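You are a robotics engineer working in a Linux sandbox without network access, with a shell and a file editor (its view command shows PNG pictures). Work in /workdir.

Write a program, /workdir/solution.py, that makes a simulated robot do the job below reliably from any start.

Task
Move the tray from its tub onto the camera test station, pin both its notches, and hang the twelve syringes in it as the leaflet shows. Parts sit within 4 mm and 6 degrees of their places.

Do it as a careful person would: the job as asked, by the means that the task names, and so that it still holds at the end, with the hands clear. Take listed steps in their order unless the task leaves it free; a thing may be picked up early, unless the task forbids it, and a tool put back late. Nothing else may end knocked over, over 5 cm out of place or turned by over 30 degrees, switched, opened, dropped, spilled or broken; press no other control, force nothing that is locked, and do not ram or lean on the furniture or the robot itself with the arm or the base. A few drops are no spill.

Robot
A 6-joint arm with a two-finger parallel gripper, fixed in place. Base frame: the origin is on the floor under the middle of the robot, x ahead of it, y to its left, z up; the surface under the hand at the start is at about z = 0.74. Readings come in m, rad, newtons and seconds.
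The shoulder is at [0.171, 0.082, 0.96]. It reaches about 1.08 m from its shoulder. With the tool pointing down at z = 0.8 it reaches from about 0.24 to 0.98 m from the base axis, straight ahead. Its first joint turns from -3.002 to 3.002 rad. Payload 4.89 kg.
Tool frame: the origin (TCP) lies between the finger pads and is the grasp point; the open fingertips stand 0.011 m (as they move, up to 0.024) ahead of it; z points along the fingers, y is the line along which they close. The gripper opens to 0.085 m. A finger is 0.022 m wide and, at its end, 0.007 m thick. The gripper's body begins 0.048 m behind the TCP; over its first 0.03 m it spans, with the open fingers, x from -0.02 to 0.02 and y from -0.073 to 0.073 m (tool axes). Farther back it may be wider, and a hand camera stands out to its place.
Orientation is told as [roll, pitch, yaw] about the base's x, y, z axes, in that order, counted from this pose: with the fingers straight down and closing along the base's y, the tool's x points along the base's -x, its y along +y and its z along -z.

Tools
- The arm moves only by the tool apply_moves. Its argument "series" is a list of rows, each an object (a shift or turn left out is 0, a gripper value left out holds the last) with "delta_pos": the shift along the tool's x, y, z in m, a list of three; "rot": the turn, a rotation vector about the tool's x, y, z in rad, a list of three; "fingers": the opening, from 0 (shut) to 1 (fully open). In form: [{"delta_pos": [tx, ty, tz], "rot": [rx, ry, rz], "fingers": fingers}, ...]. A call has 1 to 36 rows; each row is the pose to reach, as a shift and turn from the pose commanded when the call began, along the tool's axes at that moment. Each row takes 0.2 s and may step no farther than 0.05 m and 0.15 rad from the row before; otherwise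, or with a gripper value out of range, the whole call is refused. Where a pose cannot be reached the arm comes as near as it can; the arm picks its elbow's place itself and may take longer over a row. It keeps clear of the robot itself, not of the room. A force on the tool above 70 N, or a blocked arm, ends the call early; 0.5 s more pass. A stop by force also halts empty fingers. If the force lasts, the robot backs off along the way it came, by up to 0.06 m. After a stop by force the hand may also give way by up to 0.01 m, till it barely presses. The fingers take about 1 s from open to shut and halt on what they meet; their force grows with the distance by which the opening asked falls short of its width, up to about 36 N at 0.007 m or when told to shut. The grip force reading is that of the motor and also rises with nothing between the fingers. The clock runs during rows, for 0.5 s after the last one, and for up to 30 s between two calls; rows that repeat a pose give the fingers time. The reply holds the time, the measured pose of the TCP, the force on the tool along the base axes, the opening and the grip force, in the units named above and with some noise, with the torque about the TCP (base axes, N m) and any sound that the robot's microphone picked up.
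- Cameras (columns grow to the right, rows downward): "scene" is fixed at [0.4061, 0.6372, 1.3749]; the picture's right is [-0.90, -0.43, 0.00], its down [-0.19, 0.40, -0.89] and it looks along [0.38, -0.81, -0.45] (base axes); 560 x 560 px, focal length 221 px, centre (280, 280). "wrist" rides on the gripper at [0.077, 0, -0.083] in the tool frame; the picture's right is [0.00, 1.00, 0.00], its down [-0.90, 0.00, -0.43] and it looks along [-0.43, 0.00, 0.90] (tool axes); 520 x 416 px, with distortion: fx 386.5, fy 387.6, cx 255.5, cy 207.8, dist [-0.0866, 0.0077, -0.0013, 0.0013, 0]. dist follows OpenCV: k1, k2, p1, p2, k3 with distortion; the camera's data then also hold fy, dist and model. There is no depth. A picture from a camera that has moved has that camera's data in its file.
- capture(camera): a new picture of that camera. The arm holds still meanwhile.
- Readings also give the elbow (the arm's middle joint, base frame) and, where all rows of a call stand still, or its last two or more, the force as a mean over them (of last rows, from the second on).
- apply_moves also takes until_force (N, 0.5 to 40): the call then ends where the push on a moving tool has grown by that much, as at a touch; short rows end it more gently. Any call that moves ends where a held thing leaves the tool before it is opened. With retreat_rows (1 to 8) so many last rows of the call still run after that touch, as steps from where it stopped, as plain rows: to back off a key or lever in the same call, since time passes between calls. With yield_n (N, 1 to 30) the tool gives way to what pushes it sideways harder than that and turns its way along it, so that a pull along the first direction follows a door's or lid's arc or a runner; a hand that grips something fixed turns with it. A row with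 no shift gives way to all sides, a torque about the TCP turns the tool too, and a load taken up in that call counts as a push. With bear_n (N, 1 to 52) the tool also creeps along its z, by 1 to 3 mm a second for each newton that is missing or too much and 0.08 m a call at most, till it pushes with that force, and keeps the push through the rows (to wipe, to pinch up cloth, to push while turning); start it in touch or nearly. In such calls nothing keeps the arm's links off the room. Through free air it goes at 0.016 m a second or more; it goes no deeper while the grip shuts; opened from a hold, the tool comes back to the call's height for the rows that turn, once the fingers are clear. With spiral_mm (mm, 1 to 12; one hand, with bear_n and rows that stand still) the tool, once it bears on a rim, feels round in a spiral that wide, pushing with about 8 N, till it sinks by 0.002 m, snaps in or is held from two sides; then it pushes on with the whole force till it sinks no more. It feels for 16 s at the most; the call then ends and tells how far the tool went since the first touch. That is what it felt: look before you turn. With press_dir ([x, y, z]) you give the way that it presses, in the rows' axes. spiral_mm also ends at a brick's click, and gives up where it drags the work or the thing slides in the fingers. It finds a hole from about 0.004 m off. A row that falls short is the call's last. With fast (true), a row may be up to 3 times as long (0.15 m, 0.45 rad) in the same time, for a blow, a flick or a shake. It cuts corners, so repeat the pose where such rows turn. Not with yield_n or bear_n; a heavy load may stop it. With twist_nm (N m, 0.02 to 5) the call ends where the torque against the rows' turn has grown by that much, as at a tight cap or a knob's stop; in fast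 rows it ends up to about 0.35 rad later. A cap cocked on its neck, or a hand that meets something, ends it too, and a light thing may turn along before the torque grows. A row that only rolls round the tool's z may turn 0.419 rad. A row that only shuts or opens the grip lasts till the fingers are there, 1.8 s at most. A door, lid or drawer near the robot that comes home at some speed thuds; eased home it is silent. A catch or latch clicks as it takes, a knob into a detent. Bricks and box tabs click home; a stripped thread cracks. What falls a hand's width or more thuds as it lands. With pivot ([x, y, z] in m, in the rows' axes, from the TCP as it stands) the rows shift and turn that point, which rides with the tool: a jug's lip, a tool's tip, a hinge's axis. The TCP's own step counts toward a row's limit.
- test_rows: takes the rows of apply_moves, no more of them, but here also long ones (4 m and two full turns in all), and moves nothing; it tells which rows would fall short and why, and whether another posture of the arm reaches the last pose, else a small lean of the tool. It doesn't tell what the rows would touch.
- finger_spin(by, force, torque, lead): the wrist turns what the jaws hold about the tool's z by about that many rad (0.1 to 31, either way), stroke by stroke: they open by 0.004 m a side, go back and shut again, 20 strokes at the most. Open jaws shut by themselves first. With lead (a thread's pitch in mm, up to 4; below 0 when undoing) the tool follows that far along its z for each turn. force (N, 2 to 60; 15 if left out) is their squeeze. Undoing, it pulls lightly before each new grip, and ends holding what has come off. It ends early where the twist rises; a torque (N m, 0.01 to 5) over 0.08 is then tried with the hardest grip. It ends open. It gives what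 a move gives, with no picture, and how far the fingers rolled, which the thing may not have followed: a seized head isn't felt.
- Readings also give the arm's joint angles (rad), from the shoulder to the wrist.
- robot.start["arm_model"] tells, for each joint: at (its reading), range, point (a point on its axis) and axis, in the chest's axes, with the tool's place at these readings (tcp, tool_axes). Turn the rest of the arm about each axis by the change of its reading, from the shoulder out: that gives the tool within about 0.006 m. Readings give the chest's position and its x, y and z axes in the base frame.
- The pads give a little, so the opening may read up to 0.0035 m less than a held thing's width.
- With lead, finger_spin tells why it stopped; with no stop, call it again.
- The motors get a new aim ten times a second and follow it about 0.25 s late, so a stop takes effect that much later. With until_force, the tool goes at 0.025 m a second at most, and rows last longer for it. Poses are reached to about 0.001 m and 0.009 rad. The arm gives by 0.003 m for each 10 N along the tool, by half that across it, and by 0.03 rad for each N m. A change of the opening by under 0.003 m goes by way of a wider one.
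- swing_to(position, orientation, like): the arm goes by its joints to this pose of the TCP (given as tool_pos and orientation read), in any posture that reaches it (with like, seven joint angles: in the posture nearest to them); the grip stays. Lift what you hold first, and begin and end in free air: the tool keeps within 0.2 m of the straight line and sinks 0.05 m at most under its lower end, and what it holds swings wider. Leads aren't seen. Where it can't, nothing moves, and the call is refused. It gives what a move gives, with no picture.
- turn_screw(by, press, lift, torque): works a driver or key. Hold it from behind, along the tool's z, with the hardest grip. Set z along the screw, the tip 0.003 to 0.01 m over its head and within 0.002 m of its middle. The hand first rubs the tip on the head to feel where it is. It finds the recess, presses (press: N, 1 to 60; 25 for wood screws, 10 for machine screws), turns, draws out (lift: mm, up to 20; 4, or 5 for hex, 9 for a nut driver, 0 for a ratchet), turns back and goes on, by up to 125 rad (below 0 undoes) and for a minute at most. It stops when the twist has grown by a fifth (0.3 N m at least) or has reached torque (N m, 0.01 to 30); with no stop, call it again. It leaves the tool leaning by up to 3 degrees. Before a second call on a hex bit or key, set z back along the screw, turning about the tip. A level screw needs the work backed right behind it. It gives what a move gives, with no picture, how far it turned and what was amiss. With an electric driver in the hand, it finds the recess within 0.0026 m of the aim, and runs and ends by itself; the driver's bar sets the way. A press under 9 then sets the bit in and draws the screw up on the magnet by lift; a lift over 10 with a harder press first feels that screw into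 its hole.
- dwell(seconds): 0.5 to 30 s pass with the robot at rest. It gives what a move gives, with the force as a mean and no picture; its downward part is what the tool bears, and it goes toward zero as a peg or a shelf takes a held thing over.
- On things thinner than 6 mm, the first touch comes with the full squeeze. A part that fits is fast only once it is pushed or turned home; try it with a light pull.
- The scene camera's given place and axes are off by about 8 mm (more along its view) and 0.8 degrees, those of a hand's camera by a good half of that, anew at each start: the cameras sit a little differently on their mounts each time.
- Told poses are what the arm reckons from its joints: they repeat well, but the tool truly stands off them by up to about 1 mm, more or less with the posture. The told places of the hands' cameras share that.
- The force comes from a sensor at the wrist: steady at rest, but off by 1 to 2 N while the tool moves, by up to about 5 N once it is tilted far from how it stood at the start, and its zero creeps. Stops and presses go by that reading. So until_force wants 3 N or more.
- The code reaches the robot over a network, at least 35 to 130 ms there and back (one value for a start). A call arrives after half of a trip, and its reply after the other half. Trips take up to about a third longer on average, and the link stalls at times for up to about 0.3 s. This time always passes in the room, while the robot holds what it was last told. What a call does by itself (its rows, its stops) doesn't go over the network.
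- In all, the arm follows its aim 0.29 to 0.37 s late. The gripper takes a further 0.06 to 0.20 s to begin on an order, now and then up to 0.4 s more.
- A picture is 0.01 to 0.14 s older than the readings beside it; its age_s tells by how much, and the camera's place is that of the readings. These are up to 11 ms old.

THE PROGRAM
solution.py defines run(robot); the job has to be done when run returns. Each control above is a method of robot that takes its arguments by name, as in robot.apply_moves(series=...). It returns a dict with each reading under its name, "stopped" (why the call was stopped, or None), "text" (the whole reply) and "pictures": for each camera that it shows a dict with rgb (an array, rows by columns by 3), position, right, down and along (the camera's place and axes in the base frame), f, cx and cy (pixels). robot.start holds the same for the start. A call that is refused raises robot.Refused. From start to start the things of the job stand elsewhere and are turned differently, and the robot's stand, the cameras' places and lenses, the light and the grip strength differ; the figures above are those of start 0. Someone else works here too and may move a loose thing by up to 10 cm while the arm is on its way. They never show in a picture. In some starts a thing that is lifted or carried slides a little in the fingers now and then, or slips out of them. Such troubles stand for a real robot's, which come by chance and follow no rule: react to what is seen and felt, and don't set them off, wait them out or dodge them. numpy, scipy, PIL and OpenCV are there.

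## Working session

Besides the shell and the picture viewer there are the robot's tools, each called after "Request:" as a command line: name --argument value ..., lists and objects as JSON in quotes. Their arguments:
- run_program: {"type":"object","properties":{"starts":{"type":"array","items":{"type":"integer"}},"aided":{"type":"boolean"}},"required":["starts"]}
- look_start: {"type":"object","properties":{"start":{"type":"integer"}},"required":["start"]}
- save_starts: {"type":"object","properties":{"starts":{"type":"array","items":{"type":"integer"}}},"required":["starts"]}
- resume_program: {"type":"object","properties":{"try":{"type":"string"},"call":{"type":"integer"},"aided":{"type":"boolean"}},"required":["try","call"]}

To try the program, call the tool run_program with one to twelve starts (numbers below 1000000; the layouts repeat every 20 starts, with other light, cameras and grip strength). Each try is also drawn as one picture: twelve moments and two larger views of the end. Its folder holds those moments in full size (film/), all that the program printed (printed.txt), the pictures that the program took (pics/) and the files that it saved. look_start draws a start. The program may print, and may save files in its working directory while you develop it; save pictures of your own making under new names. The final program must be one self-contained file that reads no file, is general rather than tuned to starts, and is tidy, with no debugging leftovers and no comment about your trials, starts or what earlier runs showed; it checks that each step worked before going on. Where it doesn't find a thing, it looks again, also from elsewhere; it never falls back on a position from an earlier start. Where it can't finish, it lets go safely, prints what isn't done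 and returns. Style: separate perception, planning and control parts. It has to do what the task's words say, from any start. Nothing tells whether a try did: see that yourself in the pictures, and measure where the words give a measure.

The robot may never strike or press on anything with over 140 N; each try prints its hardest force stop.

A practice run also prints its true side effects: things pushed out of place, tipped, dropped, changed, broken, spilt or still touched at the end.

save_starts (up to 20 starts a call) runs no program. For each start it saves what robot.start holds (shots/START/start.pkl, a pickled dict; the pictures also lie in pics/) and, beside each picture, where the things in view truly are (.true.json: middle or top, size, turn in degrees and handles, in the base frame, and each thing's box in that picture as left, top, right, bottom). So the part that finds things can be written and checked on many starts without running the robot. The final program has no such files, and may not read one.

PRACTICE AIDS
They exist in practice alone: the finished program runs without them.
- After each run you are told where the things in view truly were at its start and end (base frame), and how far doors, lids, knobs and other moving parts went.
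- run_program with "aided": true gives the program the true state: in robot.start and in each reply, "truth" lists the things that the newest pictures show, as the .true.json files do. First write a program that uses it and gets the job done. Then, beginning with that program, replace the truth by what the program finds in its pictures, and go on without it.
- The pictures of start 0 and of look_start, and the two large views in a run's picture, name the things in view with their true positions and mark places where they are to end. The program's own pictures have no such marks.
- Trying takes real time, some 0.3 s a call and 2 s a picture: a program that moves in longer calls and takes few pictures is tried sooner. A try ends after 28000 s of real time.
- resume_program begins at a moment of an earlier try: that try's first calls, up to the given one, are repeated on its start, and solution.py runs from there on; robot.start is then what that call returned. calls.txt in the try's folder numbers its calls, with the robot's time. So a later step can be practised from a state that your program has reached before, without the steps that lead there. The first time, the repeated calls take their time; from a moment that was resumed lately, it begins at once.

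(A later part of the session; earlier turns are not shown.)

```bash
cd /workdir; ls; ls dev; wc -l dev/p*.py; cat dev/p4_job.py
```

```text
__pycache__
dev
pics
runs
shots
solution.py
start0
tmp
base.py
bi.sh
build.sh
col.py
ed.py
final.py
fit1.py
fit2.py
fit3.py
fit4.py
geo.py
heldset.py
inject.py
kin.py
mont.py
p0_geometry.py
p1_perception.py
p2_planning.py
p3_control.py
p4_job.py
p4_v1.py
pinset.py
summ.py
t1.py
t2.py
tail.py
tfall.py
theld.py
tpin.py
tplan.py
v1_solution.py
v2
v2_solution.py
v3
v3_clean.py
x_data.py
x_off.py
  112 dev/p0_geometry.py
  564 dev/p1_perception.py
  194 dev/p2_planning.py
   92 dev/p3_control.py
  446 dev/p4_job.py
  328 dev/p4_v1.py
   16 dev/pinset.py
 1752 total
# ======================================================================================
# The job
# ======================================================================================

def trace(*a): pass


class Workplace:
    """Finds the things of the job with the hand camera, and keeps what is known of them."""

    LEAFLET_LINE = 0.27    # so far behind the station's middle the bench is no longer free

    def __init__(self, arm):
        self.arm, self.bench = arm, BENCH_HEIGHT
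        self.rack = self.station = self.tray = self.tub = None
        self.sightings, self.pattern, self.seats = [], {}, []

    @property
    def skyline(self):
        """The top of the tallest thing on rack or station."""
        return self.bench + STATION_TOP + NEST_TOP + CAP_TOP

    @property
    def heading(self):
        """The direction from the bench's front to its back."""
        return yaw_of((self.station or self.rack).pose) + np.pi / 2

    def route_to(self, goal):
        """A way for the empty hand."""
        return route_over(self.arm.pose, goal, self.skyline + 0.04)

    def looks(self, requests):
        """Views for (target, stand-off, heading, slant in degrees), taken one by one as they are needed.

        Where the wanted pose is out of reach, the camera looks at the target more slantwise.
        """
        for target, stand_off, heading, slant in requests:
            choices = [(heading, slant + extra) for extra in (0, 10, 20)]
            choices += [(np.arctan2(target[1], target[0]), degrees) for degrees in (20, 30, 40, 50, 58)]
            routes = (self.route_to(viewing_pose(target, stand_off, a, b * DEG)) for a, b in choices)
            route = next(filter(self.arm.can_follow, routes), None)
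            if route:
                self.arm.move(*route, opening=FULL_OPENING)
                yield self.arm.look()

    def survey(self):
        self.find_rack()
        self.find_station()
        self.find_leaflet()

    def find_rack(self):
        sweep = [(apply(level((0, 0, 0), a * DEG), (r, 0, self.bench + RACK_TOP)), 0.45, a * DEG, 25)
                 for r in (0.62, 0.85) for a in (-35, -10, 15, -60, 40, 65, -85)]
        for view in itertools.chain([self.arm.look()], self.looks(sweep)):
            found = find_rack(view, self.bench)
            if found and self.calibrate_on_rack(found[0]):
                self.bench = self.rack.pose[2, 3] - RACK_TOP
                return
        raise Setback("the rack is nowhere to be seen")

    def calibrate_on_rack(self, rough):
        """Fits the rack and the camera's mount to views from several sides; tells whether they agree."""
        self.rack, self.arm.mount = Body(rough, rack_outline, (0.03, 0.03, 0.01, 0, 0, 0.1)), camera_mount()
        middle = apply(rough, (0, 0.01, 0.02))
        views = list(self.looks((middle, stand_off, self.heading + turn * DEG, slant) for stand_off, turn, slant
                                in ((0.33, 0, 0), (0.31, -80, 22), (0.34, 0, 42), (0.31, 80, 22))))
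        found = [(view, find_rack(view, self.bench)) for view in views]
        matches = [cap_matches(view, self.rack, *result[1:]) for view, result in found if result]
        if len(matches) < 2:
            return False
        adjust(matches, [self.rack, self.arm.mount])
        self.sightings = [(view, self.rack) for view in views]
        fit(self.sightings, calibrate=True)
        trace('calibrated', self.arm.mount.moved, self.rack.pose[:3, 3], yaw_of(self.rack.pose) / DEG, [support(*s) for s in self.sightings], len(matches))
        return min(support(*sighting) for sighting in self.sightings) > 0.6

    def find_station(self):
        for view in self.looks((apply(self.rack.pose, (x, 0, 0)), 0.4, self.heading, 15)
                               for x in (-0.25, -0.5, 0.25, -0.75, 0.5)):
            pose, score = search_level(view, station_outline(), self.bench + STATION_TOP)
            if score < 0.3:
                continue
            station = Body(nearest_half_turn(pose, yaw_of(self.rack.pose)), station_outline,
                           (0.01, 0.01, 0.003, 0, 0, 0.1))
            closer = [(close, station) for close in self.looks([(pose[:3, 3], 0.32, self.heading, 10)])]
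            fit([(view, station)] + closer)
            trace('station', score, station.pose[:3, 3], yaw_of(station.pose) / DEG, [support(*s) for s in closer])
            if closer and support(*closer[0]) > 0.6:
                self.station = station
                self.sightings += [(view, station)] + closer
                fit(self.sightings, (2, 1.5), calibrate=True)
                trace('calibrated', self.arm.mount.moved, self.station.pose[:3, 3], yaw_of(self.station.pose) / DEG)
                return
        raise Setback("the station is nowhere to be seen")

    def find_leaflet(self):
        for view in self.looks((apply(self.station.pose, (x, y, -0.03)), stand_off, self.heading, slant)
                               for y, stand_off, slant in ((0.27, 0.38, 32), (0.3, 0.3, 45), (0.4, 0.42, 45))
                               for x in (0.1, 0.26, -0.08, 0.42, -0.26, -0.44)):
            self.pattern = read_leaflet(view, self.station.pose[:3, 0])
            trace('leaflet', self.pattern)
            if self.pattern:
                return
        raise Setback("no leaflet could be read")

    def find_tray(self):
        """Looks for the tray, first where it was last, till a view has it in its middle."""
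        heights = [self.bench + TUB_LEDGE]
        spots = [apply(self.station.pose, (x, y, 0)) for x, y in
                 ((-0.33, 0), (-0.55, 0), (-0.4, 0.2), (0, 0), (0.5, 0), (-0.8, 0))]
        if self.tray:
            heights += [self.bench + STATION_TOP, self.bench]
            spots.insert(0, at_height(self.tray.pose, self.bench + TUB_LEDGE)[:3, 3])
        for view in self.looks((spot, 0.42, self.heading, 15) for spot in spots):
            for _ in range(3):
                pose = find_tray(view, heights)
                if pose is None:
                    break
                if norm(view.project(pose[:3, 3]) - view.centre) < 60:
                    self.tray = Body(pose, tray_outline, (0.01, 0.01, 0.01, 0.05, 0.05, 0.1))
                    self.tub = self.tub or Body(at_height(pose, self.bench + TUB_TOP))
                    return
                view = next(self.looks([(pose[:3, 3], 0.38, self.heading, 15)]), view)
        raise Setback("the tray is nowhere to be seen")

    def confirm_tray(self):
        """Makes sure, from where the hand is, that the tray hasn't been moved."""
        pose, share = refine(self.arm.look(), tray_outline, self.tray.pose, (0.003,) * 3 + (0.02, 0.02, 0.05))
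        trace('confirm', (inv(self.tray.pose) @ pose)[:3, 3] * 1000, share)
        if share < 0.55 or distance(pose, self.tray.pose) > 0.004:
            raise Setback("the tray isn't where it was")
        self.tray.pose = pose

    def check_tray_seated(self):
        """Makes sure that the tray lies flat on the station, its notches round the holes."""
        middle = apply(self.station.pose, NEST_TOP * UP)
        views = list(self.looks([(middle, 0.28, self.heading + 60 * DEG, 25), (middle, 0.27, self.heading, 10)]))
        pose = find_tray(views[-1], [self.station.pose[2, 3]]) if views else None
        if pose is None:
            raise Setback("the tray doesn't show on the station")
        self.tray = Body(nearest_half_turn(pose, yaw_of(self.station.pose)), tray_outline, self.tray.slack)
        fit(self.sightings + [(view, self.tray) for view in views], (2, 1.5), calibrate=True)
        misfit = apply(inv(self.station.pose) @ self.tray.pose, PIN_HOLES) - PIN_HOLES
        trace('seated', misfit.ravel() * 1000, tilt_of(self.tray.pose) / DEG, self.arm.mount.moved)
        if np.abs(misfit).max() > 0.0017 or tilt_of(self.tray.pose) > DEG:
            raise Setback("the tray doesn't lie true on the station")

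    def list_seats(self):
        self.seats = [Seat(PIN, self.rack, slot) for slot in RACK_PINS]
        self.seats += [Seat(SYRINGE, self.rack, slot) for slot in RACK_SYRINGES]
        self.seats += [Seat(PIN, self.station, hole, f"the {side} notch", "yellow")
                       for hole, side in zip(PIN_HOLES, ("left", "right"))]
        self.seats += [Seat(SYRINGE, self.tray, nest, f"row {k // 6 + 1}, nest {k % 6 + 1}", self.pattern.get(k))
                       for k, nest in enumerate(NESTS)]

    def follow(self, view, holder):
        """Brings a holder's place up to date from a view."""
        pose, share = refine(view, holder.outline, holder.pose, (0.002, 0.002, 0.001, 0, 0, 0.005))
        trace('local', (inv(holder.pose) @ pose)[:3, 3] * 1000, share)
        if share > 0.35:
            holder.pose = pose

    def take_stock(self):
        """Sees what stands in each seat, from more sides as long as a part is missing."""
        for seat in self.seats:
            seat.colour = None
        for turn, slant in ((0, 3), (50, 20), (-50, 20), (0, 28)):
            for holder in (self.rack, self.tray):
                for view in self.looks([(apply(holder.pose, 0.03 * UP), 0.33, self.heading + turn * DEG, slant)]):
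                    if holder is self.tray:
                        self.follow(view, holder)
                    for seat in self.seats:
                        seat.colour = seat.colour or standing_part(view, seat.kind, seat.pose(0))[1]
            trace('stock', ''.join((seat.colour or '.')[0] for seat in self.seats))
            if not missing_parts(self.seats):
                return

    def find_fallen(self, kind, colour):
        """The pose of a part that lies loose on or round the rack and the station."""
        height = self.station.pose[2, 3]
        search = [(apply(self.station.pose, (x, y, 0)), 0.36, self.heading + turn * DEG, slant)
                  for y, turn, slant in ((0, 0, 8), (0.15, 0, 3), (-0.1, 0, 30), (0, 60, 30), (0, -60, 30))
                  for x in (0.165, -0.05, 0.35)]
        for view in self.looks(search):
            for spot in stray_spots(view, stray_colour(view, colour, self.seats), height):
                if apply(inv(self.station.pose), spot)[1] > self.LEAFLET_LINE:
                    continue
                views = [view, *self.looks((spot, 0.33, self.heading + turn * DEG, slant)
                                           for turn, slant in ((0, 3), (60, 22), (0, 28), (-60, 22)))]
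                pose = fallen_pose(views, [stray_colour(v, colour, self.seats) for v in views], kind, spot)
                if pose is not None:
                    return pose
        raise Setback(f"a {colour} {kind.name} is nowhere to be seen")

    def obstacles(self):
        station = self.station.pose
        blocks = [(frame(self.bench * UP), (2, 2)), (self.rack.pose, (0.08, 0.14)), (self.tub.pose, (0.138, 0.124)),
                  (raised(station, TRAY_FLOOR), (0.14, 0.116)), (raised(self.tray.pose, FIN_TOP), (0.033, 0.004)),
                  (station @ frame((0, self.LEAFLET_LINE + 0.5, 0.2)), (1, 0.5))]
        return blocks + [(raised(seat.pose(0), seat.kind.top if seat.colour else 0), (0.0096, 0.0096))
                         for seat in self.seats]


class Job:
    """The steps of the task.

    Of the thing in the fingers, `outline` is how it looks and `grip` is the tool's pose in its frame.
    """

    def __init__(self, robot):
        self.arm = Arm(robot)
        self.place = Workplace(self.arm)
        self.grip = self.outline = None
        self.rescues = Counter()

    @property
    def held(self):
        """The pose of the thing in the fingers."""
        return self.arm.pose @ inv(self.grip)

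    def do(self):
        self.persist(self.place.survey, 2)
        self.persist(self.move_tray, 6)
        self.place.list_seats()
        self.persist(self.fill_seats, 6)

    def undone(self):
        if not self.place.seats:
            return ["the tray", "the pins", "the syringes"]
        return [f"the {seat.wanted} {seat.kind.name} in {seat.name}" for seat in self.place.seats if seat.is_lacking]

    def persist(self, step, tries):
        """Does a step; after a setback it lets go and begins the step anew."""
        for tries_left in reversed(range(tries)):
            try:
                return step()
            except Setback as setback:
                trace('SETBACK', setback)
                print(f"Setback: {setback}")
                self.let_go()
                if not tries_left:
                    raise

    def let_go(self):
        """Sets down whatever the fingers hold, and draws the hand up clear."""
        arm = self.arm
        with suppress(Setback):
            if arm.is_holding:
                arm.feel(at_height(arm.pose, self.place.bench + 0.03))
                arm.release()
        with suppress(Setback):
            arm.move(at_height(arm.pose, max(arm.pose[2, 3], self.place.skyline + 0.05)), pace=0.02)

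    def choose_grip(self, grips, start, goal, lift):
        """The first grip with which the arm can take a thing from one pose to another."""
        for grip in grips:
            above, over = (at_height(pose @ grip, lift + grip[2, 3]) for pose in (start, goal))
            if self.arm.can_follow(self.place.route_to(start @ grip) + [above, over, goal @ grip]):
                return grip
        raise Setback("the arm can't reach that far")

    def take_hold(self, pose, width, outline):
        self.arm.grasp(width)
        self.grip, self.outline = inv(pose) @ self.arm.pose, outline

    def watch_grip(self):
        """Sees how the held thing sits in the fingers now, and returns the view."""
        if not self.arm.is_holding:
            raise Setback("the fingers have lost their hold")
        view = self.arm.look()
        swings = np.arange(-20, 21) * DEG if self.outline is tray_outline else [0]
        self.grip = inv(held_pose(view, self.outline, self.held, swings)) @ self.arm.pose
        return view

    # ---- the tray

    def move_tray(self):
        place, arm = self.place, self.arm
        place.find_tray()
        goal = nearest_half_turn(place.station.pose, yaw_of(place.tray.pose))
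        lift = goal[2, 3] + 0.047
        self.grip_fin(self.choose_grip(fin_grips(), place.tray.pose, goal, lift))
        for pose, pace in ((place.tray.pose, 0.012), (goal, 0.025)):
            place.tray.pose = pose
            arm.move(at_height(pose, lift) @ self.grip, pace=pace)
            self.watch_grip()
        self.lower_tray(raised(goal, 0.018))
        self.watch_grip()
        self.lower_tray(raised(goal, -0.004))
        trace('set down', (inv(goal) @ arm.pose @ inv(self.grip))[:3, 3] * 1000)
        arm.release()
        place.check_tray_seated()

    def grip_fin(self, grip):
        place, arm = self.place, self.arm
        arm.move(*place.route_to(raised(place.tray.pose @ grip, 0.06)), opening=0.022)
        place.confirm_tray()
        arm.move(raised(place.tray.pose @ grip, 0.035))
        if arm.feel(place.tray.pose @ grip):
            raise Setback("the fingers met something on their way to the fin")
        place.confirm_tray()
        self.take_hold(place.tray.pose, FIN_WIDTH, tray_outline)

    def lower_tray(self, goal):
        self.arm.move(at_height(goal @ self.grip, self.arm.pose[2, 3]))
        self.arm.feel(goal @ self.grip)

    # ---- pins and syringes

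    def fill_seats(self):
        """Moves all parts to their seats; one that stays lost doesn't hold up the others."""
        place = self.place
        self.gather_parts()
        for source, target in iter(lambda: next_transfer(place.seats), None):
            trace(source.kind.name.upper(), target.name, source.colour)
            self.transfer(source, target)
        place.take_stock()
        if self.undone():
            raise Setback("a part isn't in its place")

    def transfer(self, source, target):
        """Moves a part; one that won't go into its target is put back."""
        colour = source.colour
        self.pick(source, target)
        source.colour = None
        try:
            self.deliver(target)
        except Setback as setback:
            trace('SETBACK in delivery', setback)
            if self.arm.is_holding:
                self.deliver(source)
            raise
        self.see_standing(target, colour)
        target.colour = colour

    def lift_for(self, kind):
        """The height at which a part clears the others, even if it slides a little."""
        return self.place.skyline + 0.017 - kind.tip

    def see_standing(self, seat, colour):
        pose, seen = standing_part(self.arm.look(), seat.kind, seat.pose(self.place.heading))
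        trace('standing', (inv(seat.pose(self.place.heading)) @ pose)[:3, 3] * 1000, turn_of(inv(seat.pose(self.place.heading)) @ pose) * 1000, 1.0, seen)
        if seen != colour:
            raise Setback(f"no {colour} {seat.kind.name} shows in {seat.name}")
        return pose

    def pick(self, source, target):
        arm, kind, heading = self.arm, source.kind, self.place.heading
        grip = self.choose_grip(part_grips(kind), source.pose(heading), target.pose(heading), self.lift_for(kind))
        arm.move(*self.place.route_to(raised(source.pose(heading) @ grip, 0.06)), opening=0.032)
        head = apply(self.see_standing(source, source.colour), kind.grip_height * UP)
        part = level(head - kind.grip_height * UP, heading)
        arm.move(raised(part @ grip, 0.042))
        if arm.feel(part @ grip):
            raise Setback(f"the fingers met something on their way to a {kind.name}")
        self.take_hold(part, kind.width, kind.held_outline)

    def deliver(self, seat):
        arm, place, lift = self.arm, seat.pose(yaw_of(self.held)), self.lift_for(seat.kind)
        arm.move(at_height(self.held, lift) @ self.grip, pace=0.03)
        self.watch_grip()
        arm.move(*[pose @ self.grip for pose in route_over(self.held, at_height(place, lift), lift)], pace=0.035)
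        self.watch_grip()
        self.insert(seat)
        arm.release()
        arm.move(raised(arm.pose, 0.06))

    def insert(self, seat):
        """Lowers the held part till it rests in a seat; where it stands on the rim, it feels for the hole."""
        arm, kind, heading = self.arm, seat.kind, yaw_of(self.held)
        hover = raised(seat.pose(heading), 0.008 - kind.tip)
        arm.move(at_height(hover @ self.grip, arm.pose[2, 3]))
        arm.feel(hover @ self.grip)
        for spiral in (0, 0.004, 0.008, 0.012):
            self.place.follow(self.watch_grip(), seat.holder)
            goal = seat.pose(heading)
            arm.move(raised(goal, 0.005 - kind.tip) @ self.grip)
            arm.feel(raised(goal, -0.004) @ self.grip)
            trace('inserted', True, (inv(goal) @ arm.pose @ inv(self.grip))[:3, 3] * 1000)
            if spiral and not self.is_down(goal):
                arm.feel_for_hole(spiral)
                arm.feel(at_height(self.held, goal[2, 3] - 0.004) @ self.grip)
                trace('NOTE spiral', spiral, (inv(goal) @ arm.pose @ inv(self.grip))[:3, 3] * 1000)
            if self.is_down(goal):
                return
            arm.move(at_height(self.held, hover[2, 3]) @ self.grip, pace=0.02)
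        raise Setback(f"a {kind.name} won't go into {seat.name}")

    def is_down(self, goal):
        return self.held[2, 3] < goal[2, 3] + 0.005

    # ---- parts that have fallen

    def gather_parts(self):
        """Takes stock, and stands each fallen part in the rack again, as far as that can be done."""
        self.place.take_stock()
        while fallen := [part for part in missing_parts(self.place.seats) if self.rescues[part] < 6]:
            self.rescues[fallen[0]] += 1
            with suppress(Setback):
                self.persist(partial(self.rescue, *fallen[0]), 1)
            self.place.take_stock()

    def rescue(self, kind, colour):
        """Stands a fallen part in the rack, or else lays it on top, where it is easier to get at."""
        arm, high = self.arm, self.place.skyline + 0.13
        part, grip, width, goal, seat = self.plan_rescue(kind, self.place.find_fallen(kind, colour), high)
        trace('NOTE rescue', seat and seat.place, grip[:3, 3] * 1000, width, 'lean', 180 - tilt_of(grip) / DEG, 'tilt', 180 - tilt_of(part @ grip) / DEG)
        tool = part @ grip
        arm.move(*route_over(arm.pose, raised(backed_off(tool), 0.03), high), opening=width + FINGER_PLAY)
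        if (arm.feel(backed_off(tool)) or arm.feel(tool)) and distance(arm.pose, tool) > 0.004:
            raise Setback(f"the fingers met something on their way to a fallen {kind.name}")
        self.take_hold(part, width, kind.held_outline)
        if arm.feel(shifted(arm.pose, 0.07 * (part[:3, 2] if tilt_of(part) < 70 * DEG else UP))):
            raise Setback(f"a fallen {kind.name} is caught")
        arm.move(at_height(arm.pose, high), at_height(goal @ grip, high), pace=0.03)
        if seat:
            self.deliver(seat)
        else:
            arm.move(raised(goal @ self.grip, 0.06))
            arm.feel(raised(goal @ self.grip, -0.004))
            arm.release()

    def plan_rescue(self, kind, fallen, high):
        """The part's pose, a grip and its width, a goal on the rack, and the seat there if it is to stand."""
        place, obstacles = self.place, self.place.obstacles()
        free = [seat for seat in place.seats if seat.holder is place.rack and not seat.colour]
        standing = [(seat.pose(place.heading + turn * DEG), seat)
                    for turn in (90, -90, 0, 45, -45) for seat in free if seat.kind is kind]
        lying = [(seat.lying_pose(), None) for seat in reversed(free) if seat.kind is PIN]
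        for grips, goals in ((slanted_grips(kind), standing), (sideways_grips(kind), lying)):
            for part, grip, width in open_grips(fallen, grips, obstacles):
                for goal, seat in goals:
                    start, end = part @ grip, goal @ grip
                    route = route_over(self.arm.pose, start, high) + route_over(start, raised(end, -0.02), high)
                    if hand_fits(end, width, obstacles) and self.arm.can_follow(route):
                        return part, grip, width, goal, seat
        raise Setback(f"a fallen {kind.name} lies where the fingers can't get at it")


def run(robot):
    job = Job(robot)
    try:
        job.do()
        print("Done: the tray is pinned on the station and holds the syringes as the leaflet shows.")
    except Setback:
        print(f"Gave up. Not done: {'; '.join(job.undone()) or 'the last check'}")
```

```bash
cd /workdir; cat dev/p3_control.py; cat dev/p0_geometry.py
```

```text
# ======================================================================================
# Control
# ======================================================================================

def rows_for(start, poses):
    steps = inv(start) @ np.array(poses)
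    return [{"delta_pos": step[:3, 3].tolist(), "rot": turn_of(step).tolist()} for step in steps]


class Arm:
    """Moves the tool to poses in the base frame and keeps the latest readings."""

    ROWS_PER_CALL = 32

    def __init__(self, robot):
        self.robot = robot
        self.mount = camera_mount()
        self.is_shut = False
        self._note(robot.start)
        self.reach = Reach(robot.start, self.pose)

    def _note(self, reply):
        turn = Rotation.from_euler("xyz", reply["orientation"]).as_rotvec()
        self.pose = frame(reply["tool_pos"], turn) @ tool_pose((0, 0, 0), 0)
        self.opening, self.joints = reply["width"], reply["joint angles"]

    def _send(self, rows, **options):
        try:
            reply = self.robot.apply_moves(series=rows, **options)
        except self.robot.Refused as refusal:
            raise Setback(f"a move was refused: {refusal}") from refusal
        self._note(reply)
        self.is_shut = rows[0]["fingers"] == 0 if "fingers" in rows[0] else self.is_shut
        return reply["stopped"]

    def can_follow(self, route):
        """Whether a route is within easy reach and clear of the robot itself."""
        if not self.reach.allows(self.joints, route):
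            return False
        try:
            return "fall short" not in self.robot.test_rows(series=rows_for(self.pose, route))["text"]
        except self.robot.Refused:
            return False

    def move(self, *route, pace=0.045, opening=None, touch=None):
        """Follows a route. With `touch` (N) it ends at a contact, and tells whether there was one."""
        poses = [self.pose]
        for goal in route:
            poses += steps_between(poses[-1], goal, pace) + [goal]
        options = {"until_force": touch} if touch else {}
        for first in range(0, len(poses) - 1, self.ROWS_PER_CALL):
            rows = rows_for(poses[first], poses[first + 1:first + 1 + self.ROWS_PER_CALL])
            if opening is not None:
                rows[0]["fingers"] = opening / FULL_OPENING
            stopped = self._send(rows, **options)
            if stopped and touch and "as much as was asked" in stopped:
                return True
            if stopped:
                raise Setback(stopped)
        if distance(self.pose, poses[-1]) > 0.006:
            raise Setback("the arm fell short of its goal")
        return False

    def feel(self, goal):
        """Goes gently towards a goal, and tells whether it touched something on the way."""
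        return self.move(goal, pace=0.007, touch=5)

    def feel_for_hole(self, width):
        """Bears down lightly on a rim and circles outward till the held thing sinks."""
        self._send(rows_for(self.pose, [self.pose] * 3), bear_n=8, spiral_mm=1000 * width,
                   press_dir=(-UP @ self.pose[:3, :3]).tolist())

    def set_fingers(self, opening):
        self._send([{"fingers": opening / FULL_OPENING}])

    def grasp(self, width):
        self.set_fingers(0)
        if abs(self.opening - width) > 0.004:
            raise Setback("the fingers didn't shut on the right thing")

    def release(self):
        self.set_fingers(min(self.opening + 0.013, FULL_OPENING))

    @property
    def is_holding(self):
        return self.is_shut and self.opening > 0.004

    def look(self):
        picture = self.robot.capture(camera="wrist")["pictures"]["wrist"]
        return View(picture, self.mount, self.pose, self.opening)


"""Load the camera test station: the tray, its two locating pins, then the twelve syringes.

The file has five parts: geometry, perception, planning, control, and the job that uses them.
Lengths are in metres, angles in radians, and a pose is a 4x4 matrix.
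"""
import itertools
from collections import Counter
from contextlib import suppress
from functools import lru_cache, partial
from operator import itemgetter
from typing import Callable, NamedTuple

import cv2
import numpy as np
from numpy.linalg import inv, norm
from scipy.ndimage import gaussian_filter1d, maximum_filter
from scipy.spatial.transform import Rotation

# ======================================================================================
# Geometry
# ======================================================================================
# The frames of rack, station and tray have x to the right and y away, seen from the front.
# The frame of a pin or syringe lies on its axis, under the collar or flange that it rests on.

DEG = np.pi / 180
UP = np.array([0.0, 0.0, 1.0])

BENCH_HEIGHT = 0.74                                       # roughly; the rack tells it exactly
RACK_TOP, STATION_TOP = 0.0915, 0.084                     # over the bench
TUB_LEDGE, TUB_TOP = 0.065, 0.096
RACK_SYRINGES = np.array([(x, y, 0) for x in (-0.05, 0, 0.05) for y in (-0.055, 0, 0.055, 0.11)])
RACK_PINS = np.array([(-0.03, -0.11, 0), (0.03, -0.11, 0)])
PIN_HOLES = np.array([(-0.121, 0, 0), (0.121, 0, 0)])
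TRAY_FLOOR, NEST_TOP, FIN_TOP = 0.005, 0.0195, 0.042      # over the tray's underside
FIN_WIDTH, FLANGE_RADIUS = 0.008, 0.0115
NESTS = np.array([(0.034 * (column - 2.5), y, NEST_TOP)
                  for y in (0.068, 0.026, -0.026, -0.068) for column in range(6)])
CAP_TOP, CAP_RADIUS, SYRINGE_TIP = 0.0455, 0.0087, -0.0785
KNOB_TOP, KNOB_RADIUS, PIN_TIP = 0.0385, 0.0083, -0.0195

FULL_OPENING, FINGER_PLAY = 0.085, 0.008
CAMERA_PLACE = np.array([0.077, 0.0, -0.083])             # in the tool frame
CAMERA_SLANT = 25.3 * DEG
COLOURS = ("red", "green", "blue", "yellow")


class Setback(Exception):
    """A step did not work; the message says how that showed."""


def frame(position=(0, 0, 0), turn=(0, 0, 0)):
    pose = np.eye(4)
    pose[:3, :3] = Rotation.from_rotvec(turn).as_matrix()
    pose[:3, 3] = position
    return pose


def level(position, yaw):
    return frame(position, (0, 0, yaw))


def apply(pose, points):
    return np.asarray(points) @ pose[:3, :3].T + pose[:3, 3]


def shifted(pose, shift):
    return frame(shift) @ pose


def raised(pose, height):
    return shifted(pose, height * UP)


def at_height(pose, z):
    return raised(pose, z - pose[2, 3])


def turn_of(pose):
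    return Rotation.from_matrix(pose[:3, :3]).as_rotvec()


def yaw_of(pose):
    return np.arctan2(pose[1, 0], pose[0, 0])


def tilt_of(pose):
    return np.arccos(np.clip(pose[2, 2], -1, 1))


def distance(a, b):
    return norm(a[:3, 3] - b[:3, 3])


def unit(vectors):
    return vectors / np.maximum(norm(vectors, axis=-1, keepdims=True), 1e-12)


def nearest_half_turn(pose, yaw):
    """A pose, or the same turned half round, whichever lies nearer to a yaw."""
    return pose if np.cos(yaw_of(pose) - yaw) >= 0 else pose @ level((0, 0, 0), np.pi)


def tool_pose(position, heading, lean=0.0):
    """Fingers down and leaning towards `heading`; the camera is on the side away from it."""
    return level(position, heading) @ frame(turn=(0, np.pi - lean, 0))


def fingertip_reach(opening):
    """How far the fingertips stand ahead of the TCP."""
    return 0.023 - 0.012 * (opening / FULL_OPENING) ** 2
```

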